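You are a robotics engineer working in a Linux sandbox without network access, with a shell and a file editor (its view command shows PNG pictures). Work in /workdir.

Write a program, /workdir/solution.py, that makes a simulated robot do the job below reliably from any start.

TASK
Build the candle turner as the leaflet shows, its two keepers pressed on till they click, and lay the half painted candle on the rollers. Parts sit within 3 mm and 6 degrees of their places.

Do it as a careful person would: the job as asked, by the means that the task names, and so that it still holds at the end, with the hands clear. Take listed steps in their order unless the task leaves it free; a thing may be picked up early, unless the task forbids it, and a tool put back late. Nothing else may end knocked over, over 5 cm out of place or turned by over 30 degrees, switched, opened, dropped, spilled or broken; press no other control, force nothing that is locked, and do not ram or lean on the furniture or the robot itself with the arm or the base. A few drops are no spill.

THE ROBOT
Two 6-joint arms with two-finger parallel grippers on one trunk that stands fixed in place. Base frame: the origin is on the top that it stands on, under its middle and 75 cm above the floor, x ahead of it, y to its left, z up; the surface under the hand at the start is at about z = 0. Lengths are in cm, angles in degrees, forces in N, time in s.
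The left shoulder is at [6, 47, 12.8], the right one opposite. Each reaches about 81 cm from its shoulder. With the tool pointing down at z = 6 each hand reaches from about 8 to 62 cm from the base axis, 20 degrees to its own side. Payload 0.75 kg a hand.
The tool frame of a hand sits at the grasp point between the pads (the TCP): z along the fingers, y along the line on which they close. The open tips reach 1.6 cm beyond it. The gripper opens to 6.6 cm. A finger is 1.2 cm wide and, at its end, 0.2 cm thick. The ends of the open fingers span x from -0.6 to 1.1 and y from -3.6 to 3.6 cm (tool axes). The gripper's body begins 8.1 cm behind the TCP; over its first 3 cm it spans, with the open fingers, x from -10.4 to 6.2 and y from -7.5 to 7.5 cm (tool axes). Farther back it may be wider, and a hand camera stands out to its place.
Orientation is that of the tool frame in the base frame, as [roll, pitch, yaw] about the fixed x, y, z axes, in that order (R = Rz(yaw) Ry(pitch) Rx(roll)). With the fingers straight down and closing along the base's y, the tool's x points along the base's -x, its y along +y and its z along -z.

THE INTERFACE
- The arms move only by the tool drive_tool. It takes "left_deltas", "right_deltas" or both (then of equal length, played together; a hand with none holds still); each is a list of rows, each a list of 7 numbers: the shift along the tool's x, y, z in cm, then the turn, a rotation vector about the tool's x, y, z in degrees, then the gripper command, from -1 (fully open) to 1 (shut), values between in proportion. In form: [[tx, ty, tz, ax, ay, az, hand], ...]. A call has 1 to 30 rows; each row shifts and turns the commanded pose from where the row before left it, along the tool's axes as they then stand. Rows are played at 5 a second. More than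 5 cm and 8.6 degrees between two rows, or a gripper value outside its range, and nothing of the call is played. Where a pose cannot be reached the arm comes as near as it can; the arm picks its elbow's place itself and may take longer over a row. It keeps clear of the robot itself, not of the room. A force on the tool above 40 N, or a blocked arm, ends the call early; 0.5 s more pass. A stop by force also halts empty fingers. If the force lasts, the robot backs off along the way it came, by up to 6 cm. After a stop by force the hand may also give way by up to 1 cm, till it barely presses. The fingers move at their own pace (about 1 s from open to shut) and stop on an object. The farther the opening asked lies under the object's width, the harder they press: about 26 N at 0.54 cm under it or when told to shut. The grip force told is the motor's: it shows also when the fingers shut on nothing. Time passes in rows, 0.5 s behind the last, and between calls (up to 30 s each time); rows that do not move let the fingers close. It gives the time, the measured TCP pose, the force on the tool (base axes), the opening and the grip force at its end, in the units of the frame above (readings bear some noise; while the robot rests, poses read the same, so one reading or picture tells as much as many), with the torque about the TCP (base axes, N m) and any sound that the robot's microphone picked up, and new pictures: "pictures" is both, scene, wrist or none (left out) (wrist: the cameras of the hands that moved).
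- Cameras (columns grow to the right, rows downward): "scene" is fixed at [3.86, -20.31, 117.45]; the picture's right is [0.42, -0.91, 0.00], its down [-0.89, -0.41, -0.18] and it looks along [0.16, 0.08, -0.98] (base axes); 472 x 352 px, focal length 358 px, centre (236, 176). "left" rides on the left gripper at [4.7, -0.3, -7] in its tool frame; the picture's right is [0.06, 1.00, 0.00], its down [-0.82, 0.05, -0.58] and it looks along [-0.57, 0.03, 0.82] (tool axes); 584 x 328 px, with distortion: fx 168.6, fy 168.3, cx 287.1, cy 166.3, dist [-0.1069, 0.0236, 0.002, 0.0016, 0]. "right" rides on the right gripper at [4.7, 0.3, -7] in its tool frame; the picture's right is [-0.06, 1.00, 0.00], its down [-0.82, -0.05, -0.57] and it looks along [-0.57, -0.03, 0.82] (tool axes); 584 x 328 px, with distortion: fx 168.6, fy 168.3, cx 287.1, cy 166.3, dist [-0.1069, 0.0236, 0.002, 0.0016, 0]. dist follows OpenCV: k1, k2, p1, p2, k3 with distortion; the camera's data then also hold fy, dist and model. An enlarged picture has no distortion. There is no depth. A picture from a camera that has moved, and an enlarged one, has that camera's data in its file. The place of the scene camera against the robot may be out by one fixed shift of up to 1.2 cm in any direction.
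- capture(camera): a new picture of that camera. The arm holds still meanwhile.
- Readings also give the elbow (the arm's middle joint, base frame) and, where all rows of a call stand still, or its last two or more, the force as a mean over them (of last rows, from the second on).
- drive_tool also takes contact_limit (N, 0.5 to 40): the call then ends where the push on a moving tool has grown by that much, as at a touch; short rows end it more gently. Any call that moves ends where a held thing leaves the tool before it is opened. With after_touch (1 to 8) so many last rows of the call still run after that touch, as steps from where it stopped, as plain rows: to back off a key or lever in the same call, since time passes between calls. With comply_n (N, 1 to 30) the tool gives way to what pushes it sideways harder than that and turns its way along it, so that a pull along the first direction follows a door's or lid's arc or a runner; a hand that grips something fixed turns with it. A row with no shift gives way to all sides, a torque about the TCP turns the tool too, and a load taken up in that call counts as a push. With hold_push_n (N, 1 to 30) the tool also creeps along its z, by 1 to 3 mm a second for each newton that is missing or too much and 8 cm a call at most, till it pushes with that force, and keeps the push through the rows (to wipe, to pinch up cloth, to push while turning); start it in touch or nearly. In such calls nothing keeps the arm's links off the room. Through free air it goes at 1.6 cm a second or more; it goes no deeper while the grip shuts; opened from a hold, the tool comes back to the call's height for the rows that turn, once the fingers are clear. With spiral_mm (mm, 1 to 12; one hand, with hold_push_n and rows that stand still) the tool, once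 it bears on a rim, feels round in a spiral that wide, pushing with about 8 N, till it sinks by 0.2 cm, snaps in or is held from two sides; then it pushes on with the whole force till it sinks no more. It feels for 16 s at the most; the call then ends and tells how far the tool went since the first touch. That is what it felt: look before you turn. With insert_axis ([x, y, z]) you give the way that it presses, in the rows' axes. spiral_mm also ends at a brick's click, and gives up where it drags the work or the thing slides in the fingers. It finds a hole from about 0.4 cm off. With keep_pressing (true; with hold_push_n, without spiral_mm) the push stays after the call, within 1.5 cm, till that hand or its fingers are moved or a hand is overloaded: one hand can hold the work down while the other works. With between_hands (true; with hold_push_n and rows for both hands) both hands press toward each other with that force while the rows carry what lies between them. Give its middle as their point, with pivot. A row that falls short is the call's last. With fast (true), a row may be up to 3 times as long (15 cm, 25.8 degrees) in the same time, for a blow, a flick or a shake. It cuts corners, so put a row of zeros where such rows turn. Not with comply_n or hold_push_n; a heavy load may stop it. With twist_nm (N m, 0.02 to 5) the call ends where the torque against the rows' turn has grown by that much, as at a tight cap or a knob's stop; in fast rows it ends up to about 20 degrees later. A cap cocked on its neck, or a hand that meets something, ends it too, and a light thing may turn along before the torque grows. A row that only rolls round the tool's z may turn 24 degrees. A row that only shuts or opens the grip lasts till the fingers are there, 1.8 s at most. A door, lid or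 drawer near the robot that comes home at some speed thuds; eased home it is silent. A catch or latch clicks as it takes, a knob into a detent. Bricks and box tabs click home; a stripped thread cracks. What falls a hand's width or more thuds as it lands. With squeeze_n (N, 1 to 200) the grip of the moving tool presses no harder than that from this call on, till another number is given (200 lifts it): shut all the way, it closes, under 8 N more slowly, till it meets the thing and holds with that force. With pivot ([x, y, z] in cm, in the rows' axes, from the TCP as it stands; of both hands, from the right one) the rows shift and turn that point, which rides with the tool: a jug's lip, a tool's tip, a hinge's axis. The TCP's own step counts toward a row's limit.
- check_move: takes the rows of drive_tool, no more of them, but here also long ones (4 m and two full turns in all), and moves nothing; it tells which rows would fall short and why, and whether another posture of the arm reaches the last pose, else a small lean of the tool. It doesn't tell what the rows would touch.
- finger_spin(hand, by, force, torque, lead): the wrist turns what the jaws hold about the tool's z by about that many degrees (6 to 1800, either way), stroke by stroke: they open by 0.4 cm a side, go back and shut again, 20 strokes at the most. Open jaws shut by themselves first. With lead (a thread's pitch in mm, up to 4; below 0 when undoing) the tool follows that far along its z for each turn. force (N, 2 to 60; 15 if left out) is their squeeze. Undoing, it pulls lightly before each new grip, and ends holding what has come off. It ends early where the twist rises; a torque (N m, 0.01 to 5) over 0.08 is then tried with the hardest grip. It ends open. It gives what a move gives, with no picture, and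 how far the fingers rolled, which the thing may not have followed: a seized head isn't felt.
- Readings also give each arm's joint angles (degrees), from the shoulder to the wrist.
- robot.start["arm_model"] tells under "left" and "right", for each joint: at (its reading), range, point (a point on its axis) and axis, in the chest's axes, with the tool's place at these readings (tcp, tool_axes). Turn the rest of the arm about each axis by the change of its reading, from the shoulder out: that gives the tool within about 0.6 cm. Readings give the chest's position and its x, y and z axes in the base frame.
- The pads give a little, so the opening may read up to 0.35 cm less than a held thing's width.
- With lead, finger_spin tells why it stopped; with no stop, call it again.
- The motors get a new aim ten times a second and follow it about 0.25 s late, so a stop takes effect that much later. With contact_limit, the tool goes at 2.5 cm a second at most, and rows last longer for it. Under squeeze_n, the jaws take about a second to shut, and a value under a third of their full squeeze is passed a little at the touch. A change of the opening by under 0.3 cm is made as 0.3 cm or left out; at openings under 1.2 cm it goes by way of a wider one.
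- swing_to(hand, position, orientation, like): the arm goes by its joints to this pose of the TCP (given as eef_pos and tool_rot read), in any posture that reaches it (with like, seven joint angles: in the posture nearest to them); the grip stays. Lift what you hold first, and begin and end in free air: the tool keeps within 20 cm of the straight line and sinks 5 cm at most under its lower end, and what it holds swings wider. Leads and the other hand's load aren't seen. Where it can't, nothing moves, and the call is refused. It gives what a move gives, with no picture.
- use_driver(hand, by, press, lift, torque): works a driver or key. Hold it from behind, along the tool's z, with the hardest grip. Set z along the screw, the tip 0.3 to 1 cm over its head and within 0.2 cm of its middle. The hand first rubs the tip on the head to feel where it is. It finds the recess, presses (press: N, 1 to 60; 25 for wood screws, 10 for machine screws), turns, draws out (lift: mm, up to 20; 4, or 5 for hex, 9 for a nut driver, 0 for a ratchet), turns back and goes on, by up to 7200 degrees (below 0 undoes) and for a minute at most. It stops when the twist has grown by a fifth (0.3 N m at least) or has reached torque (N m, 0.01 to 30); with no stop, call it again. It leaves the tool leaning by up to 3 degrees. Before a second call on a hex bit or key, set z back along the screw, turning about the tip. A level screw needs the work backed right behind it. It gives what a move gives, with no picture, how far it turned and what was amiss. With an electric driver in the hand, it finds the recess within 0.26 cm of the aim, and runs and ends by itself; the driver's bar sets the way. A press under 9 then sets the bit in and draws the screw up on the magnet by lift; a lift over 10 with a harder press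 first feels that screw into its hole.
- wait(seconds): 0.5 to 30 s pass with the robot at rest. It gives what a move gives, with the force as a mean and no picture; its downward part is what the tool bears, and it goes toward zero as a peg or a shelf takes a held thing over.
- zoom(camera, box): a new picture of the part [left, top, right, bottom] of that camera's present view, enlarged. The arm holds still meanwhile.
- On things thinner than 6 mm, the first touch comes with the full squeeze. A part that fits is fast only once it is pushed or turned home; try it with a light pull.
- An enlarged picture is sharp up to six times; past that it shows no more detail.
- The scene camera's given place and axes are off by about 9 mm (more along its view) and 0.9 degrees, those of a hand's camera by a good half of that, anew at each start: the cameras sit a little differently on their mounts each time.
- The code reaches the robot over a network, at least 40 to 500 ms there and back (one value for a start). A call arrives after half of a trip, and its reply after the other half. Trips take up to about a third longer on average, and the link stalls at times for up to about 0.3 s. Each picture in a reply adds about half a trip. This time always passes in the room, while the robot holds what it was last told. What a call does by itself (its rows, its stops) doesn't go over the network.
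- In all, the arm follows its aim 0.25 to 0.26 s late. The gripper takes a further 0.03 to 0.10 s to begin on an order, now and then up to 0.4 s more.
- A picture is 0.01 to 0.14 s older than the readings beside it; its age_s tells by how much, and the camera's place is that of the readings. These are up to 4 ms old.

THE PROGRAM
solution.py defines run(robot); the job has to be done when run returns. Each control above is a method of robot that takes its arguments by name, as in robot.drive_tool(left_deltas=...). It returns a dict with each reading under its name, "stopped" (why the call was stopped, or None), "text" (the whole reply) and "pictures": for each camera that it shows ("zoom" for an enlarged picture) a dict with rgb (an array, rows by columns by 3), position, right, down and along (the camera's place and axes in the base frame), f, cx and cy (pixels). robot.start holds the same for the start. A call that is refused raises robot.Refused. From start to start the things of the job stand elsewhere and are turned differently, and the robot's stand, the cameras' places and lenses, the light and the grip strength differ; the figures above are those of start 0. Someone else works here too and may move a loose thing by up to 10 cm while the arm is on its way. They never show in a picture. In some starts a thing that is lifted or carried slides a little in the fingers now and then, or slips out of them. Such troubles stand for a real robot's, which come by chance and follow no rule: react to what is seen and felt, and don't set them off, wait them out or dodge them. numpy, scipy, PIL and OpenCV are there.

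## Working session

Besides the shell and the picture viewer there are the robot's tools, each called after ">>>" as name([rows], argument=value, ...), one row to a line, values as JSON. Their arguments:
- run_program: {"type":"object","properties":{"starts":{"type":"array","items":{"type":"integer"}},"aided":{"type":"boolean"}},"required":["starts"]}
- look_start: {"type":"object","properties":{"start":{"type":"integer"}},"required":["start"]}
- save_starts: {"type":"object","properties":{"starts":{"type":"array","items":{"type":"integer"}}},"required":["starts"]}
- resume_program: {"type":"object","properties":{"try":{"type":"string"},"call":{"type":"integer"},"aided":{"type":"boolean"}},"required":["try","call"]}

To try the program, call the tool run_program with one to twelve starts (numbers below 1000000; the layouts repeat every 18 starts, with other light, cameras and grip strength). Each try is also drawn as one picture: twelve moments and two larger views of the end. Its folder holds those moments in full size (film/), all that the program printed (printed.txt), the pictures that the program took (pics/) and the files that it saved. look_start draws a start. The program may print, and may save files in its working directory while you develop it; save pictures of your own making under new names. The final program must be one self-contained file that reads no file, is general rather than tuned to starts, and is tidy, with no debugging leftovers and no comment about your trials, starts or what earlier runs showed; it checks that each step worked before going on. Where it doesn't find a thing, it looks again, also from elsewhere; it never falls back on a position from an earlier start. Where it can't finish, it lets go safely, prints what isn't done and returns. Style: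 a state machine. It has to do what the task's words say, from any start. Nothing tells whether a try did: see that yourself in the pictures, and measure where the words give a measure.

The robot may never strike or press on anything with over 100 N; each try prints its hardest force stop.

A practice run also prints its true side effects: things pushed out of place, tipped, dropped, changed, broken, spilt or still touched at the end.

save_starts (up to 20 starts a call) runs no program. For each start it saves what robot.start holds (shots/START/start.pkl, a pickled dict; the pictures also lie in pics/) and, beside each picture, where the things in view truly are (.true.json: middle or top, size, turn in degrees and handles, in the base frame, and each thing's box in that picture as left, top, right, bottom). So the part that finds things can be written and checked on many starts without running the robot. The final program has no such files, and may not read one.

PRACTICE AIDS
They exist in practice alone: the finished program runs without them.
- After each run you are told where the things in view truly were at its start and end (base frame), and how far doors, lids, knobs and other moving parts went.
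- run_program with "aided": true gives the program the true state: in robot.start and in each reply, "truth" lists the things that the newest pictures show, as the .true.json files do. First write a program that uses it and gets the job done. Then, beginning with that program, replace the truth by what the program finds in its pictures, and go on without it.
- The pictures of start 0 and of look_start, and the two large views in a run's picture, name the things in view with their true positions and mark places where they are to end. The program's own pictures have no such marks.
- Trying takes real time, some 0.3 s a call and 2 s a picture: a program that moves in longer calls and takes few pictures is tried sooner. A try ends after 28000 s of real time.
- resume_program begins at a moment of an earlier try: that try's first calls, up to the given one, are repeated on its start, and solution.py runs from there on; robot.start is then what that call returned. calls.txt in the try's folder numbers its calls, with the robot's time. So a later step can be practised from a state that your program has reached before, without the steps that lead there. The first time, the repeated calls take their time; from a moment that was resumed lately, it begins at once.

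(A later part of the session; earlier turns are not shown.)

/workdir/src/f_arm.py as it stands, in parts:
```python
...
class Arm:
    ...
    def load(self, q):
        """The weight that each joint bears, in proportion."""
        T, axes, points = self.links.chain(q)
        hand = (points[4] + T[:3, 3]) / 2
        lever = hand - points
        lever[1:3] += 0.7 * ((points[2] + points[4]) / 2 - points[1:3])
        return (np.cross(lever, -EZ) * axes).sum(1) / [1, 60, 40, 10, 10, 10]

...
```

```bash
cd /workdir; head -150 runs/021_start57/trace.txt | cut -c1-190
```

```text
  0    0 == set_up  
  2    6   move l [26. 52. 25.] [-0.02  0.02  0.03] [-0.2  0.  -0. ] w6.59 [5. 1. 5.]
  4   10   move r [ 25.9 -51.9  25.1] [-0.08  0.07  0.09] [0.2 0.  0.1] w6.59 [ 6. -1.  4.]
 14   10   search drive roller 1.69 [-10.07  24.52   2.99] r[-0.  0. -0.]  ERR [ 0.03  0.02 -0.  ] z[ 0.1 -0. ] tilt 90
 14   10   search plain roller 1.93 [-3.83 24.06  2.8 ] r[-2.  0. -1.]  ERR [ 0.07  0.06 -0.2 ] z[-0.5 -0. ] tilt 90
 14   10   search hand rest 1.80 [-18.25  -0.73   0.66] r[ -9.  -3. 138.]  ERR [-0.05 -0.03 -0.05] z[-0.  -0.1] tilt 7
 14   10   search half painted candle 1.87 [ -4.05 -24.56   2.75] r[0. 0. 0.]  ERR [ 0.05  0.04 -0.05] z[ 0.  -0.1] tilt 90
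 14   10   search end post 1.45 [ 5.04 17.54  0.9 ] r[ 0. -0. -0.]  ERR [ 0.02  0.01 -0.05] z[-0.  0.] tilt 0
 14   10   search end post 1.31 [  5.02 -17.54   0.9 ] r[-0. -0.  1.]  ERR [ 0.01 -0.01 -0.05] z[-0.  0.] tilt 0
 14   10   search axle keeper 1.90 [ 10.26 -29.36   0.9 ] r[  0.  -0. 139.]  ERR [-0.04  0.04 -0.  ] z[-0.  0.] tilt 0
 14   10   search axle keeper 1.72 [ 1.48 26.4   0.9 ] r[0. 0. 6.]  ERR [-0.02 -0.   -0.  ] z[-0.  0.] tilt 0
 14   10   search lacquer pot 1.76 [-22.27 -17.48   0.  ] r[-1. -0.  1.]  ERR [-0.08  0.04  0.  ] z[-0.  0.] tilt 0
 14   10 == choose  
 14   10 == prepare right post 
 14   10   plan right [  5.02 -17.54   0.9 ] r[-0. -0.  1.] tilt 0 w1.4 open 3.2 seat
 14   10 == approach right post 
 15   28   move r [-5.9 -9.9 16. ] [0.06 0.08 0.04] [ 0.  -0.3  0.1] w6.59 [-5. -6. -1.]
 16   28   mount True [0.69 0.71 0.91 0.91 0.91 0.91 0.64 0.47 0.6 ] [ 0.53  0.06 -0.15] [0.1 0.3 0. ]
 17   28   cal 0.85 388 [-0.2   0.2   0.35] [ 4.4  1.5 -0.9] 
 18   32   move r [-3.   1.9 14. ] [-0.03 -0.08 -0.01] [ 0.   0.1 -0.2] w6.59 [-6. -9. -3.]
 19   32   cal 0.86 498 [ 0.16 -0.07 -0.09] [-0.   0.2  0.1] 
 20   35   move r [-2.1 -6.1 13. ] [-0.05 -0.1   0.01] [-0.1 -0.2  0.1] w6.59 [ 8.  8. -0.]
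 21   35   cal 0.87 390 [ 0.02 -0.03 -0.  ] [ 0.1  0.2 -0. ] 
 22   38   move r [  5.4 -17.5  12.4] [-0.03 -0.05 -0.03] [-0.2  0.2 -0. ] w6.59 [4. 2. 1.]
 23   38   cal 0.76 265 [-0.04 -0.05 -0.07] [-0.   0.1  0. ] 
 23   38   refine 0.85 [-0.01  0.    0.  ] [ 0.6  0.  -0.4] [  5.01 -17.5    0.9 ] r[ 0. -0.  0.]  ERR [ 0.   -0.01 -0.05] z[-0.  0.] tilt 0
 24   41   move r [  5.3 -17.5   7.9] [-0.07 -0.02 -0.04] [-0.2  0.2 -0.1] w3.20 [ 1. -0.  3.]
 25   41   cal 0.81 235 [-0.04  0.02 -0.02] [-0.  0.  0.] 
 25   41   refine 0.77 [ 0.01 -0.   -0.  ] [-0.1 -0.  -0.2] [  5.03 -17.51   0.9 ] r[ 0. -0. -0.]  ERR [ 0.02 -0.01 -0.05] z[-0.  0.] tilt 0
 26   43   move r [  5.3 -17.5   5.3] [-0.04 -0.04 -0.09] [-0.2  0.1 -0.2] w3.20 [1. 0. 4.]
 26   43 == grasp right post 
 27   45   grip w1.28 33.0
 28   46   move r [  5.5 -17.5   7.7] [ 0.14  0.06 -0.04] [-0.1  0.2  0.1] w1.28 [ 1.  1. -6.]
 28   46 == bring right post 
 29   48   move r [  1.9 -14.   10.8] [0.08 0.02 0.09] [-0.  -0.4  0.2] w1.28 [10.  6. -0.]
 30   50   move r [  1.9 -14.    9.1] [ 0.01 -0.02  0.08] [ 0.2  0.1 -0.1] w1.28 [0. 0. 4.]
 31   50   cal 0.80 240 [ 0.    0.01 -0.02] [ 0. -0. -0.] 
 31   50   load 0.63 [ 0.01 -0.   -0.02] [-0.4  0.   0.1] vs target [-0.01 -5.53  3.26] [ 0.7  0.2 -0.2]  ERR [0.   0.04 0.01] z[ 0. -0.] tilt 1
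 31   50   base 0.88 [ 0. -0.  0.] [-0. -0. -0.]
 32   53   move r [ 1.9 -8.7  7.8] [-0.   -0.17 -0.2 ] [-0.2  0.2 -0. ] w1.28 [-8. -7. -1.]
 33   53   cal 0.85 209 [ 0.03 -0.03  0.01] [ 0.1 -0.  -0. ] 
 33   53   load 0.53 [-0. -0. -0.] [ 0.  0. -0.] vs target [-0.05 -0.17  1.98] [-0.1  0.2 -0.1]  ERR [-0.02  0.02  0.04] z[-0. -0.] tilt 0
 33   53   base 0.85 [ 0.   -0.01 -0.  ] [ 0.   0.  -0.1]
 34   55   move r [ 2.  -8.5  7.6] [ 0.1  -0.01 -0.04] [ 0.  -0.1 -0.1] w1.28 [ 1. -1.  4.]
 35   56   move r [ 1.9 -8.4  7.5] [0.   0.06 0.02] [0.  0.  0.1] w1.28 [2. 1. 2.]
 35   56 == insert right post 
 36   58   move r [ 1.8 -8.6  6.6] [-0.03 -0.06 -0.04] [ 0.1 -0.1  0. ] w1.28 [-3. -2.  2.]
 37   60   move r [ 1.8 -8.6  6.3] [-0.05 -0.06  0.07] [-0. -0.  0.] w1.28 [ 0. -0.  4.]
 38   61   move r [ 1.8 -8.5  5.9] [-0.02 -0.04  0.18] [-0.   0.1 -0. ] w1.28 [-0. -1.  7.]
 39   61   cal 0.83 170 [ 0.04  0.03 -0.01] [ 0.   0.  -0.1] 
 39   61   load 0.53 [-0.    0.01 -0.  ] [ 0. -0. -0.] vs target [-0.02 -0.04  0.01] [-0.   0.1 -0. ]  ERR [ 0.08 -0.03 -0.05] z[-0.  0.] tilt 0
 39   61   miss 0.04 0.01 0.1 fit 0.39  ERR [ 0.07 -0.05 -0.05] z[-0.  0.] tilt 0
 40   63   grip w2.98 0.1
 41   66   move r [ 1.8 -8.5 10. ] [-0.02  0.03 -0.03] [0.  0.  0.2] w2.98 [ 1.  1. -6.]
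 42   68   move r [ 1.6 -8.5 12.6] [-0.11  0.09  0.06] [ 0.3 -0.1 -0. ] w6.58 [ 2.  2. -4.]
 42   68 == check right post 
 43   68   cal 0.83 414 [ 0.01 -0.    0.02] [-0.  0. -0.] 
 43   68   base 0.80 [-0.   -0.01 -0.  ] [-0.  -0.  -0.2]
 43   68   miss 0.03 0.04 1.1 fit 0.74  ERR [ 0.07 -0.04 -0.01] z[-0.   0.1] tilt 0
 43   68 == choose right post 
 43   68 == prepare left post 
 43   68   plan left [ 5.04 17.54  0.9 ] r[ 0. -0. -0.] tilt 30 w1.4 open 3.2 [-13.   -4.    0.9] r[  0.   0. -60.]
 43   68 == approach left post 
 44   73   move r [-12.7 -40.9  24.8] [ 0.03  0.14 -0.06] [-0.2 -0.2  0.2] w6.58 [ 6. -1.  2.]
 45   78   move l [-6. 20. 17.] [0.01 0.05 0.05] [0.  0.1 0. ] w6.59 [-5.  9. -2.]
 46   78   mount True [0.97 0.97 0.97 0.97 0.66 0.52 0.46 0.32 0.33] [-0.57  0.11  0.42] [-0.2  0.1  0.1]
 47   78   cal 0.79 472 [-0.23 -0.02  0.24] [-3.7  2.6  3.5] 
 48   82   move l [-3.  15.9 16.1] [-0.01 -0.13  0.13] [-0.1 -0.2 -0.2] w6.59 [-3.  6. -0.]
 49   82   cal 0.84 445 [ 0.07  0.1  -0.04] [ 0.2 -0.   0. ] 
 50   85   move l [-7.9 18.  14.1] [ 0.09 -0.03  0.09] [-0.2 -0.1 -0.2] w6.59 [  5. -12.  -1.]
 51   85   cal 0.82 394 [-0.05 -0.04 -0.03] [-0. -0.  0.] 
 52   88   move l [ 4.7 17.4 12.4] [ 0.04 -0.11  0.04] [-0.   0.   0.1] w6.59 [-6. 10. -1.]
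 53   88   cal 0.86 290 [ 0.1  -0.07 -0.01] [0.1 0.  0. ] 
 53   88   refine 0.80 [0.07 0.01 0.01] [-0.2 -0.1  0.3] [ 5.12 17.53  0.9 ] r[ 0. -0.  0.]  ERR [ 0.1   0.02 -0.05] z[-0.  0.] tilt 0
 54   90   move l [ 4.8 17.4  8.1] [ 0.08 -0.09  0.17] [-0.2 -0.2  0.3] w3.20 [ 1. -3.  4.]
 55   90   cal 0.85 200 [ 0.05 -0.03  0.02] [0. 0. 0.] 
 55   90   refine 0.79 [-0.05 -0.01  0.  ] [-0.1  0.   0. ] [ 5.08 17.52  0.91] r[ 0. -0.  0.]  ERR [ 0.05  0.01 -0.04] z[-0.  0.] tilt 0
 56   93   move l [ 4.7 17.6  5.4] [0.01 0.05 0.03] [-0.1 -0.1  0. ] w3.20 [ 1. -2.  4.]
 56   93 == grasp left post 
 57   94   grip w1.30 33.1
 58   96   move l [ 4.6 17.5  7.8] [-0.13 -0.06 -0.1 ] [ 0.2  0.3 -0.3] w1.28 [ 0. -1. -7.]
 58   96 == set_down left post 
 59  100   move l [-13.   -3.8  10.7] [ 0.19 -0.06 -0.08] [0.  0.  0.3] w1.28 [-5. 18. -2.]
 60  102   move l [-13.2  -3.8   8.2] [-0.06 -0.09  0.34] [-0.2 -0.2 -0.2] w1.28 [ 1. -3.  4.]
 61  102   cal 0.91 171 [0.02 0.01 0.17] [-0.2  0.1 -0.1] 
 61  102   load 0.70 [-0.02 -0.    0.01] [ 0.1  1.2 -0. ] vs target [ 0.03 -0.16  2.94] [ 0.9  0.6 -0.2]  ERR [-0.03 -0.01  0.1 ] z[0.1 0.2] tilt 0
 62  104   move l [-13.2  -3.7   6.1] [-0.04 -0.05  0.1 ] [-0.3  0.3  0. ] w1.28 [  4. -20.  -2.]
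 63  106   move l [-13.1  -3.6   5.5] [0.04 0.04 0.26] [-0.2 -0.1  0.1] w1.28 [ 0. -1.  4.]
 64  108   grip w2.98 0.1
 65  110   move l [-13.2  -3.4   9.4] [-0.05  0.16 -0.28] [ 0.2 -0.1 -0.2] w2.98 [ 0. -2. -6.]
 66  112   move l [-13.3  -3.3  12.1] [-0.09  0.1   0.26] [ 0.   0.  -0.1] w6.58 [-0.  2. -4.]
 66  112 == prepare left post 
 66  112   plan right [-12.96  -3.96   0.9 ] r[  0.   0. -60.] tilt 8 w1.4 open 3.2 seat
 66  112 == approach left post 
 67  119   move l [-12.2  64.   24.8] [ 0.1   0.01 -0.09] [ 0.1  0.4 -0.3] w6.58 [5. 1. 4.]
 68  125   move r [-13.   -3.8  12.5] [0.07 0.04 0.03] [-0.  -0.1 -0. ] w6.58 [-3. -6. -0.]
 69  125   cal 0.85 352 [-0.03  0.04  0.05] [-0.3 -0.   0.1] 
 69  125   refine 0.85 [ 0.22 -0.07  0.01] [-0.1  0.   1.8] [-12.74  -4.03   0.91] r[ -0.  -0. -58.]  ERR [-0.04  0.07 -0.04] z[0. 0.] tilt 0
 70  127   move r [-12.8  -3.9   7.9] [ 0.05 -0.06  0.01] [-0.  -0.1  0. ] w3.18 [0. 1. 4.]
 71  127   cal 0.92 208 [-0.01 -0.04  0.02] [-0.1  0.1  0. ] 
 71  127   refine 0.77 [-0.02  0.04  0.01] [ 0.2  0.1 -0.2] [-12.77  -3.98   0.92] r[  0.   0. -58.]  ERR [-0.07  0.12 -0.03] z[0. 0.] tilt 0
 72  130   move r [-12.9  -3.8   5.5] [-0.02 -0.01  0.06] [ 0.2  0.2 -0.1] w3.18 [-0.  0.  4.]
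 72  130 == grasp left post 
 73  132   grip w1.28 33.0
 74  133   move r [-12.8  -3.9   7.7] [-0.01  0.03 -0.15] [-0.1  0.3 -0. ] w1.28 [ 1.  1. -6.]
 74  133 == bring left post 
 75  140   move r [ 1.1 13.2 10.8] [-0.57 -0.84  0.09] [ 0.6 -0.2 -0.4] w1.28 [-3. -4.  1.]
 76  141   move r [ 1.2 13.3  6.8] [-0.42 -0.75 -2.38] [-1.7  0.8 -0.3] w1.28 [ 3.  6. -7.]
 77  141   cal 0.82 273 [0.27 0.47 1.2 ] [ 2.  -0.9 -0.3] 
 77  141   load 0.71 [0.28 0.02 0.87] [-0.1 -0.9  0. ] vs target [-0.21  5.33  1.32] [-0.2 -1.  -0.4]  ERR [ 0.   -0.01  0.01] z[-0.  0.] tilt 1
 77  141   base 0.85 [ 0.02 -0.02 -0.  ] [-0.   0.   0.1]
 78  148   move r [ 0.3 10.1  9.2] [-1.58  1.63  0.17] [1.4 0.2 0.5] w1.30 [12. 25. -1.]
 79  148   cal 0.15 284 [0. 0. 0.] [0. 0. 0.] FAILED
 79  148   load 0.67 [-0.05 -0.04  0.12] [-0.4 -0.6  0.3] vs target [-1.53  1.76  2.27] [ 1.9 -0.4  0.2]  ERR [-0.03 -1.47  0.92] z[0.9 0.9] tilt 2
 79  148   base 0.15 [ 0.02 -0.02 -0.  ] [-0.   0.   0.1]
 80  152   move r [1.6 9.  9.2] [-0.19  0.47  0.46] [ 0.8 -0.1  0.6] w1.30 [-6. -8.  2.]
 81  154   move r [1.6 8.9 9.1] [-0.2   0.34  0.49] [ 0.6 -0.5  0.2] w1.30 [-5. -3.  5.]
 82  156   move r [1.6 8.8 9.1] [-0.2   0.29  0.59] [ 0.6 -0.5  0.3] w1.30 [ 4.  9. 15.]
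 83  157   move r [1.6 8.8 9.1] [-0.17  0.28  0.64] [ 0.6 -0.5  0.3] w1.30 [-8. -5. 14.]
 84  159   move r [1.6 8.8 9.1] [-0.14  0.27  0.69] [ 0.5 -0.4  0.3] w1.28 [ 2.  7. 17.]
 84  159 == insert left post 
 85  161   move r [1.7 8.8 9.1] [-0.08  0.3   1.36] [ 1.  -0.8  0.4] w1.28 [ 1.  8. 25.]
 86  161   cal 0.25 255 [0. 0. 0.] [0. 0. 0.] FAILED
 86  161   load 0.65 [-0.    0.04 -0.  ] [ 0. -0. -0.] vs target [-0.03  0.41  2.12] [ 1.  -0.7  0.4]  ERR [-0.06 -1.46  0.97] z[0.9 1. ] tilt 1
 86  161   miss 0.36 2.12 1.3 fit 0.63  ERR [-0.06 -1.46  0.97] z[0.9 1. ] tilt 1
 87  163   move r [1.7 8.8 9.1] [0.05 0.02 0.13] [ 0.1 -0.2 -0. ] w1.28 [-4. -3. 12.]
 87  163 == bring left post tries 1
 88  166   move r [ 1.1 12.5 10.4] [-0.73 -1.48 -1.64] [-0.8  0.2 -0.2] w1.28 [ 5.  8. -1.]
 89  168   move r [ 1.2 13.   9.3] [-0.55 -0.97 -0.86] [-0.3  0.2 -0. ] w1.28 [-4. -6.  0.]
 90  168   cal 0.26 261 [0. 0. 0.] [0. 0. 0.] FAILED
 90  168   load 0.70 [ 0.02 -0.01  0.  ] [ 0.1 -0.1 -0.2] vs target [-0.61  4.48  2.26] [-0.5  0.3  0.2]  ERR [-0.07 -1.6   1.11] z[1.1 1. ] tilt 2
 90  168   base 0.10 [ 0.02 -0.02 -0.  ] [-0.   0.   0.1]
 91  175   move r [1.6 8.6 9.1] [-0.18  0.09 -0.04] [-0.1  0.3  0.1] w1.28 [11. 16.  2.]
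 92  175   cal 0.22 269 [0. 0. 0.] [0. 0. 0.] FAILED
 92  175   load 0.62 [-0.   -0.01 -0.  ] [-0. -0. -0.] vs target [-0.2   0.07  2.17] [-0.   0.2  0.1]  ERR [-0.07 -1.44  0.92] z[1.  0.9] tilt 2
 92  175   base 0.10 [ 0.02 -0.02 -0.  ] [-0.   0.   0.1]
 93  177   move r [1.8 8.5 9.1] [-0.05 -0.03  0.39] [ 0.3 -0.1 -0.1] w1.28 [4. 6. 5.]
 93  177 == insert left post tries 1
 94  180   move r [1.9 8.6 9. ] [0.08 0.13 1.35] [ 0.9 -0.8  0.1] w1.28 [-0.  2. 21.]
 95  180   cal 0.25 264 [0. 0. 0.] [0. 0. 0.] FAILED
 95  180   load 0.64 [-0.    0.03 -0.  ] [ 0. -0. -0.] vs target [0.12 0.24 2.11] [ 0.9 -0.7  0.1]  ERR [-0.1  -1.43  0.96] z[0.9 0.9] tilt 1
 95  180   miss 0.20 2.11 1.2 fit 0.61  ERR [-0.1  -1.43  0.96] z[0.9 0.9] tilt 1
 96  182   move r [2.  8.7 9. ] [0.09 0.09 0.1 ] [ 0.1 -0.2  0.1] w1.28 [0. 1. 8.]
 96  182 == bring left post tries 2
 97  184   move r [ 1.  12.6 10.4] [-0.86 -1.35 -1.62] [-0.7  0.2 -0.2] w1.28 [ 6. 10. -2.]
 98  186   move r [ 1.2 13.3  9.8] [-0.55 -0.63 -0.34] [ 0.6 -0.3  0.2] w1.28 [-2. -3.  1.]
 99  186   cal 0.08 303 [0. 0. 0.] [0. 0. 0.] FAILED
 99  186   load 0.72 [-0. -0. -0.] [ 0. -0. -0.] vs target [-0.38  5.14  3.46] [ 1.4 -0.8  0.3]  ERR [ 0.59 -0.46  3.91] z[4.  3.7] tilt 6
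 99  186   base 0.09 [ 0.02 -0.02 -0.  ] [-0.   0.   0.1]
100  193   move r [1.6 8.5 9.1] [-0.19  0.09 -0.03] [ 0.3  0.  -0. ] w1.28 [12. 18.  1.]
```

```bash
cd /workdir && grep -n "lacquer pot" runs/021_start48/trace.txt | cut -c1-200 | head -30; awk '/== prepare lacquer/{f=1} f{print; n++} n>25{exit}' runs/021_start48/trace.txt | cut -c1-400
```

```text
12: 14    6   search lacquer pot 1.69 [-18.71 -25.46   1.49] r[-70. -62.  66.]  ERR [ 0.   -0.06  0.09] z[ 0.4 -0.2] tilt 88
413:250  356 == prepare lacquer pot 
419:255  356 == find lacquer pot 
421:256  356   search lacquer pot 0.00 None 
423:263  364   search lacquer pot 1.72 [-18.71 -25.47   1.49] r[-70. -62.  66.]  ERR [ 0.   -0.06  0.09] z[ 0.4 -0.2] tilt 88
424:263  364 == choose lacquer pot 
425:263  364 == prepare lacquer pot 
431:268  364 == find lacquer pot 
432:274  364   search lacquer pot 0.00 None 
435:276  372   search lacquer pot 0.00 None 
438:278  375   search lacquer pot 0.00 None 
441:280  378   search lacquer pot 0.00 None 
445:283  386   search lacquer pot 0.00 None 
448:285  388   search lacquer pot 0.00 None 
449:285  388 == choose lacquer pot 
450:285  388 == find lacquer pot 
452:286  388   search lacquer pot 0.00 None 
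454:293  393   search lacquer pot 1.72 [-18.71 -25.47   1.49] r[-70. -62.  66.]  ERR [ 0.   -0.07  0.09] z[ 0.4 -0.2] tilt 88
455:293  393 == choose lacquer pot 
456:293  393 == prepare lacquer pot 
462:298  393 == find lacquer pot 
463:304  393   search lacquer pot 1.70 [-18.71 -25.47   1.49] r[-70. -62.  66.]  ERR [ 0.   -0.06  0.09] z[ 0.4 -0.2] tilt 88
464:304  393 == choose lacquer pot 
465:304  393 == prepare lacquer pot 
471:309  393 == find lacquer pot 
472:315  393   search lacquer pot 0.00 None 
475:317  405   search lacquer pot 0.00 None 
478:319  408   search lacquer pot 0.00 None 
481:321  410   search lacquer pot 0.00 None 
485:324  418   search lacquer pot 0.00 None 
250  356 == prepare lacquer pot 
251  356    ! right hand would fall short: row 9, 10, 11, 12, 13, 14, 15 (row 9: the arm would meet the robot's body; short by 1.4 cm and 0.0 degrees; no clear posture reaches the last pose from here; it does with the tool turned by [-15.0, 3.0, 0.0] degrees about the base axes)
252  356    ! right hand would fall short: row 9, 10, 13, 14, 15 (row 9: the arm would meet the robot's body; short by 0.5 cm and 0.0 degrees; no clear posture reaches the last pose from here; it does with the tool turned by [-15.0, 3.0, 2.0] degrees about the base axes)
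253  356    ! right hand would fall short: row 9, 10, 11, 12, 13, 14, 15 (row 9: the arm would meet the robot's body; short by 2.3 cm and 0.0 degrees; no clear posture reaches the last pose from here; it does with the tool turned by [-14.0, 3.0, 4.0] degrees about the base axes)
254  356    ! right hand would fall short: row 9, 10, 11, 12, 13, 14, 15 (row 9: the arm would meet the robot's body; short by 1.6 cm and 0.0 degrees; no clear posture reaches the last pose from here; it does with the tool turned by [-29.0, 4.0, -4.0] degrees about the base axes)
255  356    ! right hand would fall short: row 9, 10, 11, 12, 13, 14, 15 (row 9: the arm would meet the robot's body; short by 0.7 cm and 0.0 degrees; no clear posture reaches the last pose from here; it does with the tool turned by [-15.0, 3.0, 2.0] degrees about the base axes)
255  356 == find lacquer pot 
256  356   cal 0.85 306 [0.01 0.   0.02] [ 0. -0. -0.] 
256  356   search lacquer pot 0.00 None 
257  364   move r [-13.1 -40.3  25.1] [-0.26 -0.03  0.04] [-0.2 -0.1  0.1] w6.60 [ 6. -1.  3.]
263  364   search lacquer pot 1.72 [-18.71 -25.47   1.49] r[-70. -62.  66.]  ERR [ 0.   -0.06  0.09] z[ 0.4 -0.2] tilt 88
263  364 == choose lacquer pot 
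263  364 == prepare lacquer pot 
264  364    ! right hand would fall short: row 7, 8, 9, 10, 11, 12, 13 (row 7: the arm would meet the robot's body; short by 1.1 cm and 0.0 degrees; no clear posture reaches the last pose from here; it does with the tool turned by [-15.0, 3.0, 0.0] degrees about the base axes)
265  364    ! right hand would fall short: row 8, 11, 12, 13 (row 8: the arm would meet the robot's body; short by 3.1 cm and 0.0 degrees; no clear posture reaches the last pose from here; it does with the tool turned by [-15.0, 3.0, 2.0] degrees about the base axes)
266  364    ! right hand would fall short: row 6, 7, 8, 9, 10, 11, 12 (row 6: the arm would meet the robot's body; short by 2.3 cm and 0.0 degrees; no clear posture reaches the last pose from here; it does with the tool turned by [-14.0, 3.0, 4.0] degrees about the base axes)
267  364    ! right hand would fall short: row 7, 8, 9, 10, 11, 12, 13 (row 7: the arm would meet the robot's body; short by 1.6 cm and 0.0 degrees; no clear posture reaches the last pose from here; it does with the tool turned by [-29.0, 4.0, -4.0] degrees about the base axes)
268  364    ! right hand would fall short: row 14, 15, 16, 17, 18, 19, 20 (row 14: the arm would meet the robot's body; short by 2.0 cm and 0.0 degrees; no clear posture reaches the last pose from here; it does with the tool turned by [-15.0, 3.0, 2.0] degrees about the base axes)
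268  364 == find lacquer pot 
274  364   search lacquer pot 0.00 None 
275  372   move r [ -2.3 -23.9  20.2] [-0.32  0.1   0.22] [-0.  -0.1 -0.4] w6.60 [-5. -2. -2.]
276  372   cal 0.85 289 [-0.01  0.   -0.02] [0.1 0.1 0. ] 
276  372   search lacquer pot 0.00 None 
277  375   move r [-4.  -0.  20.1] [-0.   -0.03  0.06] [-0.2  0.1 -0.2] w6.60 [-5. -7. -2.]
278  375   cal 0.80 357 [-0.02 -0.   -0.02] [-0. -0.  0.] 
278  375   search lacquer pot 0.00 None 
```

```bash
cd /workdir && cat src/e_kin.py && python3 - <<'E'
import pickle,numpy as np
log,extra=pickle.load(open('runs/021_start57/log.pkl','rb'))
for i in (74,75,76,78,80):
    n,k,r=log[i]
    print(i,n,len(k.get('right_deltas',[])),r['right_eef_pos'],r['right_tool_rot'],r['right_joint angles'],r['stopped'],[l for l in r['text'].split('\n') if not l.startswith(('left_','right_','chest','time'))])
    print(np.round(k['right_deltas'][-4:],2))
E
```

```text
# ----------------------------------------------------------------------------- kinematics


def rot_y(a):
    c, s = np.cos(a), np.sin(a)
    return np.array([[c, 0, s], [0, 1, 0], [-s, 0, c]])


def rot_z(a):
    c, s = np.cos(a), np.sin(a)
    return np.array([[c, -s, 0], [s, c, 0], [0, 0, 1]])


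class Linkage:
    """One arm's six joints (radians): waist, shoulder, elbow, forearm roll, wrist, tool roll."""

    def __init__(self, model, chest):
        points = np.array(model["point"], float) + chest
        self.shoulder = points[1]
        self.upper = np.linalg.norm(points[3] - points[1])
        self.fore = np.linalg.norm(points[5] - points[3])
        self.hand = np.linalg.norm(np.array(model["tcp"]) + chest - points[5])
        rise = points[3] - points[1]
        ahead = np.cross(model["axis"][1], EZ)
        self.crank = np.arctan2(rise @ ahead, rise[2]) - model["at"][1] * RAD
        self.range = np.delete(np.array(model["range"], float), 2, 0) * RAD

    def chain(self, q):
        """The tool's pose, and each joint's axis and a point on it."""
        waist = rot_z(q[0])
        elbow = self.shoulder + waist @ rot_y(q[1] + self.crank)[:, 2] * self.upper
        fore = waist @ rot_y(q[1] + q[2]) @ rot_z(q[3])
        wrist = elbow + fore[:, 2] * self.fore
        R = fore @ rot_y(q[4]) @ rot_z(q[5])
        axes = np.array([EZ, waist[:, 1], waist[:, 1], fore[:, 2], fore[:, 1], R[:, 2]])
        points = np.array([self.shoulder, self.shoulder, elbow, wrist, wrist, wrist])
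        return pose(wrist + R[:, 2] * self.hand, R), axes, points

    def tool(self, q):
        return self.chain(q)[0]

    def joints(self, T):
        """The joints for one pose or many, with the elbow up and the wrist bent down."""
        d = T[..., :3, 3] - T[..., :3, 2] * self.hand - self.shoulder
        x, y, z = np.moveaxis(d, -1, 0)
        a, b = self.upper, self.fore
        bend = np.arccos(np.clip(((d * d).sum(-1) - a * a - b * b) / (2 * a * b), -1, 1))
        lean = np.arctan2(np.hypot(x, y), z) - np.arctan2(b * np.sin(bend), a + b * np.cos(bend))
        waist = np.arctan2(y, x)
        c, s, cp, sp = np.cos(waist), np.sin(waist), np.cos(lean + bend), np.sin(lean + bend)
        fore = np.stack([np.stack(v, -1) for v in ((c * cp, s * cp, -sp), (-s, c, 0 * c), (c * sp, s * sp, cp))], -2)
        W = fore @ T[..., :3, :3]
        return np.stack([waist, lean - self.crank, bend + self.crank, np.arctan2(W[..., 1, 2], W[..., 0, 2]),
                         np.arccos(np.clip(W[..., 2, 2], -1, 1)), np.arctan2(W[..., 2, 1], -W[..., 2, 0])], -1)

    def margin(self, T):
        """Degrees by which poses stay clear of the joints' ends and of stretched postures."""
        q = self.joints(T)
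        low = np.maximum(self.range[:, 0], [-np.pi, -np.pi, self.crank + 15 * RAD, -115 * RAD, 10 * RAD, -np.pi])
        high = np.minimum(self.range[:, 1], [np.pi, np.pi, np.pi, 115 * RAD, np.pi, np.pi])
        return np.minimum(q - low, high - q).min(-1) / RAD


74 drive_tool 4 [25.68, -16.02, 7.32] [179.0, 3.7, -55.8] [55.5, 8.3, 0.0, 110.3, 4.3, 61.1, -70.9] None ["right joints allow a turn about the tool's z of: [240.0, -100.0]"]
[[-0.1  -0.43 -1.42  1.44 -0.37  0.06  1.  ]
 [-0.05 -0.   -0.84  0.03  0.06  0.06  1.  ]
 [-0.05  0.   -0.84  0.03  0.05  0.07  1.  ]
 [-0.03  0.   -0.41  0.01  0.03  0.03  1.  ]]
75 drive_tool 29 [39.56, 1.42, 10.78] [-176.9, 10.1, 179.5] [58.7, 60.6, 0.0, 13.7, -10.5, 102.9, 56.8] None ["right joints allow a turn about the tool's z of: [110.0, -230.0]"]
[[-0.08  0.1   0.2   0.18 -0.28  3.47  1.  ]
 [-0.04  0.05  0.06  0.12 -0.19  2.75  1.  ]
 [-0.07  0.06  0.01 -0.09 -0.31  1.93  1.  ]
 [-0.05  0.05  0.01 -0.07 -0.22  1.42  1.  ]]
76 drive_tool 3 [39.75, 1.56, 6.78] [-174.5, 9.1, -179.9] [58.7, 64.7, 0.0, 13.5, -10.8, 101.7, 56.8] None ["right joints allow a turn about the tool's z of: [120.0, -230.0]"]
[[ 0.01  0.17  0.51 -0.04 -0.01 -0.03  1.  ]
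 [-0.02  0.29  0.83 -0.1  -0.15 -0.27  1.  ]
 [ 0.04  0.09  0.5   0.15  0.05 -0.16  1.  ]]
78 drive_tool 26 [38.63, -2.14, 8.17] [-176.2, 7.9, -178.1] [57.1, 43.6, 0.0, 51.2, -8.7, 83.9, 56.2] None ["right joints allow a turn about the tool's z of: [120.0, -230.0]"]
[[-0.01 -0.14 -0.01 -0.    0.03 -0.03  1.  ]
 [-0.01 -0.11 -0.01 -0.    0.02 -0.02  1.  ]
 [-0.   -0.08 -0.01 -0.    0.02 -0.01  1.  ]
 [-0.   -0.06 -0.   -0.    0.01 -0.01  1.  ]]
80 drive_tool 11 [39.94, -3.23, 8.16] [-175.1, 7.4, -177.6] [55.4, 44.3, 0.0, 50.0, -8.8, 85.2, 53.9] None ["right joints allow a turn about the tool's z of: [120.0, -220.0]"]
[[-0.17 -0.2   0.1   0.25  0.07  0.    1.  ]
 [-0.14 -0.16  0.08  0.19  0.05  0.    1.  ]
 [-0.09 -0.1   0.05  0.12  0.03  0.    1.  ]
 [-0.05 -0.05  0.03  0.06  0.02  0.    1.  ]]
```

```bash
cd /workdir && awk '/== prepare left keeper/{f=1} f{print; n++} n>75{exit}' runs/021_start60/trace.txt | cut -c1-200; for r in runs/021_*; do echo $r $(grep -c FAILED $r/trace.txt) $(grep -c " cal " $r/trace.txt); done
```

```text
141  200 == prepare left keeper 
141  200   plan left [-0.34 30.65  0.9 ] r[ 0. -0. 93.] tilt 0 w1.6 open 3.4 [-10.   23.    0.9] r[  0.   0. 180.]
141  200 == approach left keeper 
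142  204   move r [ -7.1 -35.1  24.9] [0.11 0.08 0.05] [-0.2  0.2  0.2] w6.60 [6. 0. 2.]
143  209   move l [-5.9 19.9 17.1] [ 0.1  -0.1   0.13] [-0.3 -0.2 -0. ] w6.60 [-2.  4. -1.]
144  209   mount True [0.69 0.97 0.97 0.97 0.97 0.97 0.54 0.53 0.49] [-0.08  0.46 -0.04] [ 0.1  0.1 -0.2]
145  209   cal 0.76 563 [-0.19  1.67 -0.22] [-2.5 -0.9  0. ] 
146  212   move l [-2.9 16.  16.1] [ 0.06 -0.04  0.07] [-0.1 -0.   0.3] w6.60 [-4.  9. -1.]
147  212   cal 0.83 485 [-0.03  0.06  0.  ] [0.1 0.2 0. ] 
148  216   move l [-8.  18.1 14. ] [-0.01  0.14  0.04] [ 0.2 -0.   0.1] w6.60 [ 2. -8. -2.]
149  216   cal 0.87 487 [-0.02 -0.01 -0.07] [-0.  -0.1 -0.1] 
150  220   move l [-0.4 30.3 10.1] [-0.06  0.01 -0.02] [-0.  -0.1 -0. ] w6.60 [ 6. -7. -1.]
151  220   cal 0.90 485 [0.04 0.12 0.09] [ 0.1 -0.1  0.1] 
151  220   refine 0.79 [ 0.04 -0.04 -0.  ] [ 0.  0. -1.] [-0.3  30.62  0.9 ] r[ 0. -0. 92.]  ERR [ 0.    0.02 -0.  ] z[-0.  0.] tilt 0
152  222   move l [-0.3 30.3  5.7] [-0.02  0.01  0.1 ] [-0.   0.1  0.1] w3.40 [ 0. -0.  3.]
153  222   cal 0.87 257 [-0.03  0.01  0.02] [ 0. -0.  0.] 
153  222   refine 0.86 [ 0.   -0.04 -0.  ] [0.1 0.  0.6] [-0.3  30.58  0.89] r[ 0. -0. 92.]  ERR [ 0.   -0.02 -0.01] z[-0.  0.] tilt 0
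154  224   move l [-0.2 30.3  3.2] [0.06 0.08 0.06] [-0.2 -0.1 -0. ] w3.40 [ 0. -0.  3.]
154  224 == grasp left keeper 
155  226   grip w1.52 33.0
156  228   move l [-0.2 30.4  5.5] [-0.03 -0.01 -0.02] [-0.   0.   0.4] w1.52 [ 2. -1. -6.]
156  228 == set_down left keeper 
157  233   move l [-9.9 23.1  8.5] [-0.07  0.06  0.05] [-0.1  0.1 -0.1] w1.52 [-4. 10.  1.]
158  234   move l [-10.   23.    5.4] [-0.18 -0.02 -0.07] [-0.2 -0.1 -0.1] w1.52 [ 0. -2.  3.]
159  234   cal 0.82 183 [ 0.06 -0.09 -0.03] [0.2 0.1 0. ] 
159  234   load 0.91 [ 0.17 -0.01  0.06] [ 0.   0.2 -0. ] vs target [-0.3  -0.03  2.33] [-0.1  0.2 -0.2]  ERR [ 0.02  0.05 -0.08] z[-0.1 -0.1] tilt 0
160  236   move l [-9.7 23.   3.7] [-0.08  0.02  0.03] [ 0.2 -0.   0.3] w1.52 [ 0. -2.  3.]
161  238   move l [-9.6 23.   3.1] [-0.01 -0.05  0.14] [0.1 0.1 0.1] w1.52 [-1.  2.  8.]
162  240   grip w3.20 0.1
163  242   move l [-9.5 22.9  5.7] [ 0.12 -0.01  0.1 ] [ 0.1  0.1 -0. ] w3.20 [ 0. -1. -6.]
164  243   move l [-9.6 23.   8.3] [-0.04  0.04  0.09] [-0.3  0.  -0.1] w6.60 [-0. -1. -6.]
164  243 == prepare left keeper 
164  243   plan right [-10.01  22.95   0.9 ] r[   0.   -0. -180.] tilt 8 w1.6 open 3.4 seat
164  243 == approach left keeper 
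165  248   move l [-8.4 68.7 25.2] [-0.1   0.04 -0.03] [ 0.1 -0.   0. ] w6.60 [5. 1. 3.]
166  254   move r [-9.9 23.1 10. ] [-0.1   0.16 -0.1 ] [0.2 0.  0.2] w6.60 [ -5. -18.  -3.]
167  254   cal 0.81 483 [-0.04  0.01 -0.02] [ 0. -0.  0.] 
167  254   refine 0.92 [-0.02  0.01 -0.  ] [ 0.   0.1 -0.4] [-10.02  22.96   0.9 ] r[  0.  -0. 180.]  ERR [-0.02 -0.04 -0.  ] z[-0.  0.] tilt 0
168  256   move r [-9.6 22.8  5.6] [ 0.2  -0.17 -0.01] [-0.3 -0.2 -0.3] w3.40 [1. 2. 3.]
169  256   cal 0.83 293 [0.03 0.02 0.01] [-0.  -0.  -0.1] 
169  256   refine 0.02 [-0.   -0.01  0.  ] [-0.  -0.1 -0.1] [-10.02  22.95   0.9 ] r[  0.   0. 180.]  ERR [-7.02 -4.85 -0.  ] z[-0.  0.] tilt 0
170  259   move r [-9.7 22.9 11.6] [-0.08  0.08 -0.05] [0.1 0.3 0.2] w3.40 [ -6. -18.  -4.]
171  261   grip w6.60 0.1
171  261 == find left keeper 
172  261   cal 0.73 435 [-0.01 -0.01  0.01] [-0. -0.  0.] 
172  261   search axle keeper 1.06 [-3.05 27.83  0.9 ] r[-0.  0.  0.]  ERR [-0.05  0.03 -0.  ] z[-0.  0.] tilt 0
172  261 == choose left keeper 
172  261 == prepare left keeper 
172  261   plan left [-3.05 27.83  0.9 ] r[-0.  0.  0.] tilt 0 w1.6 open 3.4 [-10.   23.    0.9] r[  0.   0. -30.]
172  261 == approach left keeper 
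173  268   move r [ -7.2 -35.2  24.8] [ 0.04  0.02 -0.05] [-0.1  0.4  0.1] w6.60 [ 6. -1.  3.]
174  272   move l [-2.8 27.7 10.3] [-0.08 -0.15  0.19] [-0.3  0.1 -0.2] w6.60 [-5.  8.  0.]
175  272   cal 0.87 330 [ 0.04 -0.13 -0.04] [ 0.1 -0.  -0.1] 
175  272   refine 0.96 [ 0.05 -0.   -0.  ] [-0.   0.  -0.4] [-3.   27.83  0.9 ] r[-0.  0. -0.]  ERR [-0.    0.03 -0.  ] z[-0.  0.] tilt 0
176  275   move l [-2.7 27.9  5.7] [-0.06  0.06  0.06] [-0.1  0.1 -0.3] w3.40 [ 1. -0.  4.]
177  275   cal 0.88 238 [ 0.07 -0.08  0.  ] [ 0.1  0.  -0.1] 
177  275   refine 0.96 [ 0.04 -0.02 -0.  ] [ 0.   0.1 -0.3] [-2.96 27.81  0.9 ] r[ 0.  0. -1.]  ERR [ 0.04  0.01 -0.  ] z[-0.  0.] tilt 0
178  277   move l [-2.6 27.8  3.1] [-0.04 -0.   -0.02] [-0.   0.1 -0. ] w3.40 [-1.  1.  3.]
178  277 == grasp left keeper 
179  283   grip w2.34 33.1
180  285   grip w3.37 0.1
181  286   move l [-2.5 28.3  5.4] [-0.05  0.09 -0.02] [ 0.3  0.  -0. ] w3.37 [ 1. -2. -7.]
182  288   move l [-2.4 28.3  7.9] [ 0.07 -0.02 -0.  ] [0.2 0.  0.1] w6.53 [ 1. -1. -6.]
182  288 == find left keeper 
183  288   cal 0.80 268 [-0.   -0.    0.01] [ 0. -0. -0.] 
183  288   search axle keeper 1.87 [-2.97 27.81  0.9 ] r[ 0.  0. -0.]  ERR [ 0.03  0.01 -0.  ] z[-0.  0.] tilt 0
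183  288 == choose left keeper 
183  288 == prepare left keeper 
183  288   plan left [-2.97 27.81  0.9 ] r[ 0.  0. -0.] tilt 0 w1.6 open 3.4 [-10.   23.    0.9] r[  0.   0. 180.]
183  288 == approach left keeper 
185  298   move l [-3.4 27.7 10.3] [-0.06 -0.14  0.18] [-0.4 -0.1  0.3] w6.53 [ 4. -6. -2.]
186  298   cal 0.92 353 [ 0.04  0.14 -0.05] [0.3 0.  0. ] 
186  298   refine 0.88 [-0.05  0.01  0.  ] [-0.  -0.1  0.3] [-3.01 27.82  0.9 ] r[-0. -0. -0.]  ERR [-0.01  0.02 -0.  ] z[-0.  0.] tilt 0
187  300   move l [-3.5 27.8  5.6] [-0.11 -0.07  0.01] [-0.2  0.  -0.3] w3.37 [-0. -1.  4.]
188  300   cal 0.90 274 [0.01 0.06 0.05] [-0.1 -0.  -0. ] 
188  300   refine 0.87 [-0.03 -0.01 -0.16] [ 0.5 -0.3 -0.5] [-3.04 27.82  0.74] r[ 1. -0. -1.]  ERR [-0.05  0.01 -0.16] z[-0.2 -0.1] tilt 0
runs/021_start42 0 67
runs/021_start48 0 73
runs/021_start55 0 67
runs/021_start56 0 66
runs/021_start57 42 60
runs/021_start58 0 61
runs/021_start59 0 67
runs/021_start60 0 100
runs/021_start62 0 70
runs/021_start63 0 86
runs/021_start66 0 73
runs/021_start69 0 67
```

```bash
cd /workdir && grep -E "plan|grip w|refine|==.*(grasp|find)" runs/021_start60/trace.txt | awk '$1>186 && $1<330' | grep -E "plan|grip w[0-9.]+ 3" | cut -c1-170; echo; awk '/== prepare left keeper/{f=1} f{print; n++} n>110{exit}' runs/021_start63/trace.txt | grep -E "plan|grip w|refine|==|search|load" | cut -c1-180
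```

```text
192  305   plan left [-3.02 27.82  0.9 ] r[-0. -0. -0.] tilt 15 w1.6 open 3.4 [-10.   23.    0.9] r[  0.   0. -30.]
199  326   grip w2.34 32.6
203  331   plan left [-2.93 27.82  0.9 ] r[-0.  0. -0.] tilt 15 w1.6 open 3.4 [-10.   23.    0.9] r[  0.   0. -30.]
209  345   grip w2.34 33.1
213  351   plan left [-2.92 27.81  0.9 ] r[-0.  0. -0.] tilt 15 w1.6 open 3.4 [-10.   23.    0.9] r[  0.   0. 180.]
220  371   grip w2.38 33.3
224  376   plan left [-2.99 27.84  0.9 ] r[-0. -0.  0.] tilt 15 w1.6 open 3.4 [-10.   23.    0.9] r[  0.   0. 180.]
230  390   grip w2.34 33.0
234  396   plan left [-3.04 27.82  0.9 ] r[-0. -0. -0.] tilt 30 w1.6 open 3.4 [-10.   23.    0.9] r[  0.   0. -30.]
241  416   grip w2.34 33.1
245  422   plan left [-3.01 27.84  0.9 ] r[-0. -0. -0.] tilt 30 w1.6 open 3.4 [-10.   23.    0.9] r[  0.   0. 180.]
255  439   plan left [-3.05 27.83  0.9 ] r[-0.  0. -0.] tilt 30 w1.6 open 3.4 [-10.   23.    0.9] r[  0.   0. -30.]
262  459   grip w2.34 33.4
267  465   plan left [-2.98 27.81  0.9 ] r[-0.  0. -0.] tilt 30 w1.6 open 3.4 [-10.   23.    0.9] r[  0.   0. 180.]
274  485   grip w2.34 32.5
278  491   plan left [-3.04 27.81  0.9 ] r[-0. -0. -0.] tilt 8 w5.8 open 6.6 [-10.   23.    0.9] r[0. 0. 0.]
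284  502   grip w5.74 32.9
293  516   plan right [-10.07  22.95   0.9 ] r[-0. -0.  0.] tilt 8 w1.6 open 3.4 seat
300  533   grip w1.52 32.5
316  554   plan right [-21.58   3.71   0.47] r[ -6.  -2. 133.] tilt 4 w2.2 open 4.0 seat
322  564   grip w2.11 32.9

180  262 == prepare left keeper 
180  262   plan left [ 1.96 27.26  0.9 ] r[ -0.  -0. 140.] tilt 0 w1.6 open 3.4 [-13.   14.    0.9] r[  0.   0. 120.]
180  262 == approach left keeper 
183  271   refine 0.83 [ 0.01  0.07 -0.  ] [-0.1  0.1  0.5] [ 1.97 27.33  0.9 ] r[  0.  -0. 141.]  ERR [-0.03  0.03 -0.  ] z[-0. -0.] tilt 0
185  273   refine 0.04 [ 0.05 -0.    0.  ] [-0. -0.  0.] [ 2.02 27.33  0.9 ] r[  0.   0. 141.]  ERR [ 3.62 -3.47  0.  ] z[-0.  0.] tilt 0
187  278   grip w6.60 0.0
187  278 == find left keeper 
188  278   search axle keeper 2.16 [-1.63 30.88  0.9 ] r[  0.  -0. 140.]  ERR [-0.03  0.08 -0.  ] z[-0. -0.] tilt 0
188  278 == choose left keeper 
188  278 == prepare left keeper 
188  278   plan left [-1.63 30.88  0.9 ] r[  0.  -0. 140.] tilt 0 w1.6 open 2.3 [-13.   14.    0.9] r[  0.   0. 120.]
188  278 == approach left keeper 
190  280   refine 0.92 [ 0.08 -0.08 -0.27] [-1.  -0.5  0.4] [-1.54 30.8   0.63] r[ -1.   1. 140.]  ERR [ 0.05  0.01 -0.27] z[-0.3 -0.2] tilt 0
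192  282   refine 0.83 [-0.04  0.03  0.26] [ 1.   0.6 -0.6] [-1.59 30.84  0.89] r[  0.  -0. 140.]  ERR [ 0.01  0.04 -0.01] z[-0. -0.] tilt 0
193  284 == grasp left keeper 
195  287 == find left keeper 
196  287   search axle keeper 1.87 [-1.62 30.88  0.9 ] r[  0.  -0. 140.]  ERR [-0.02  0.08 -0.  ] z[-0. -0.] tilt 0
196  287 == choose left keeper 
196  287 == prepare left keeper 
196  287   plan left [-1.62 30.88  0.9 ] r[  0.  -0. 140.] tilt 15 w1.6 open 2.3 [-13.   14.    0.9] r[  0.   0. 120.]
196  287 == approach left keeper 
198  289   refine 0.97 [-0. -0. -0.] [-0.   0.  -0.1] [-1.63 30.88  0.9 ] r[  0.  -0. 140.]  ERR [-0.03  0.08 -0.  ] z[-0. -0.] tilt 0
200  291   refine 0.87 [-0.   -0.02 -0.  ] [-0.   0.  -0.1] [-1.63 30.85  0.9 ] r[  0.  -0. 140.]  ERR [-0.03  0.05 -0.  ] z[-0. -0.] tilt 0
201  293 == grasp left keeper 
202  295   grip w1.52 28.2
203  296 == set_down left keeper 
206  300   load 0.79 [ 0.01 -0.    0.28] [ 0.   2.7 -0.1] vs target [-0.1   0.01  2.2 ] [2.5 1.4 0.2]  ERR [-0.07 -0.04  0.12] z[0.1 0.3] tilt 1
209  307   grip w3.20 0.0
211  310 == prepare left keeper 
211  310   plan right [-12.98  14.06   0.9 ] r[  0.  -0. 120.] tilt 15 w1.6 open 3.4 seat
211  310 == approach left keeper 
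214  320   refine 0.90 [ 0.06 -0.06 -0.  ] [-0.1 -0.1 -0.4] [-12.91  14.     0.9 ] r[ -0.   0. 120.]  ERR [-0.01  0.   -0.  ] z[-0.  0.] tilt 0
216  323   refine 0.78 [-0.02  0.   -0.  ] [ 0.1 -0.   0.1] [-12.94  14.01   0.89] r[ -0.   0. 120.]  ERR [-0.04  0.01 -0.01] z[-0.  0.] tilt 0
217  325 == grasp left keeper 
218  326   grip w1.52 28.0
219  328 == bring left keeper 
221  334   load 0.86 [ 0.   -0.01  0.1 ] [ 0.  -0.9  0. ] vs target [-0.02  2.93  2.65] [ 0.1 -0.8  0. ]  ERR [ 0.07  0.03 -0.14] z[-0.2 -0.1] tilt 0
223  338   load 0.86 [-0.  0.  0.] [0. 0. 0.] vs target [-0.07 -0.01  1.7 ] [-0.1 -0.3 -0. ]  ERR [ 0.12  0.   -0.1 ] z[-0.1 -0.2] tilt 1
225  340 == insert left keeper 
227  343   pushed 5 [ 0.07 -0.02  0.48] [ 0.4 -0.2 -0.1] load [ 0.04 -0.1   0.68] [ 0.3  0.3 -0.2] [-1. -2. 11.]
228  343   load 0.84 [-0.   -0.01 -0.  ] [-0. -0. -0.] vs target [ 0.05 -0.11  0.64] [ 0.2  0.3 -0.1]  ERR [ 0.04  0.03 -0.17] z[-0.2 -0.1] tilt 1
229  345 == bring left keeper tries 1
232  347   load 0.91 [-0.02  0.    0.02] [-0.  -1.1 -0.1] vs target [-0.11  2.94  2.48] [-0.2 -1.  -0. ]  ERR [ 0.07 -0.04 -0.11] z[-0.2 -0.1] tilt 1
234  351   load 0.87 [0.08 0.   0.17] [ 0.   0.5 -0. ] vs target [-0.07 -0.03  1.59] [0.  0.5 0.3]  ERR [ 0.02  0.01 -0.1 ] z[-0.1 -0.2] tilt 1
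236  353 == insert left keeper tries 1
239  357   pushed 7 [0.03 0.05 0.13] [ 0.7  0.3 -0.4] load [-0.    0.02  0.13] [ 0.5  0.4 -0.4] [ 5.  4. 13.]
240  359   pushed 11 [ 0.03 -0.05  0.02] [ 0.7  0.8 -0.6] load [-0.01 -0.09  0.02] [ 0.2  0.6 -0.3] [ 2.  2. 14.]
242  362   grip w3.23 0.2
244  365 == check left keeper tries 1
```

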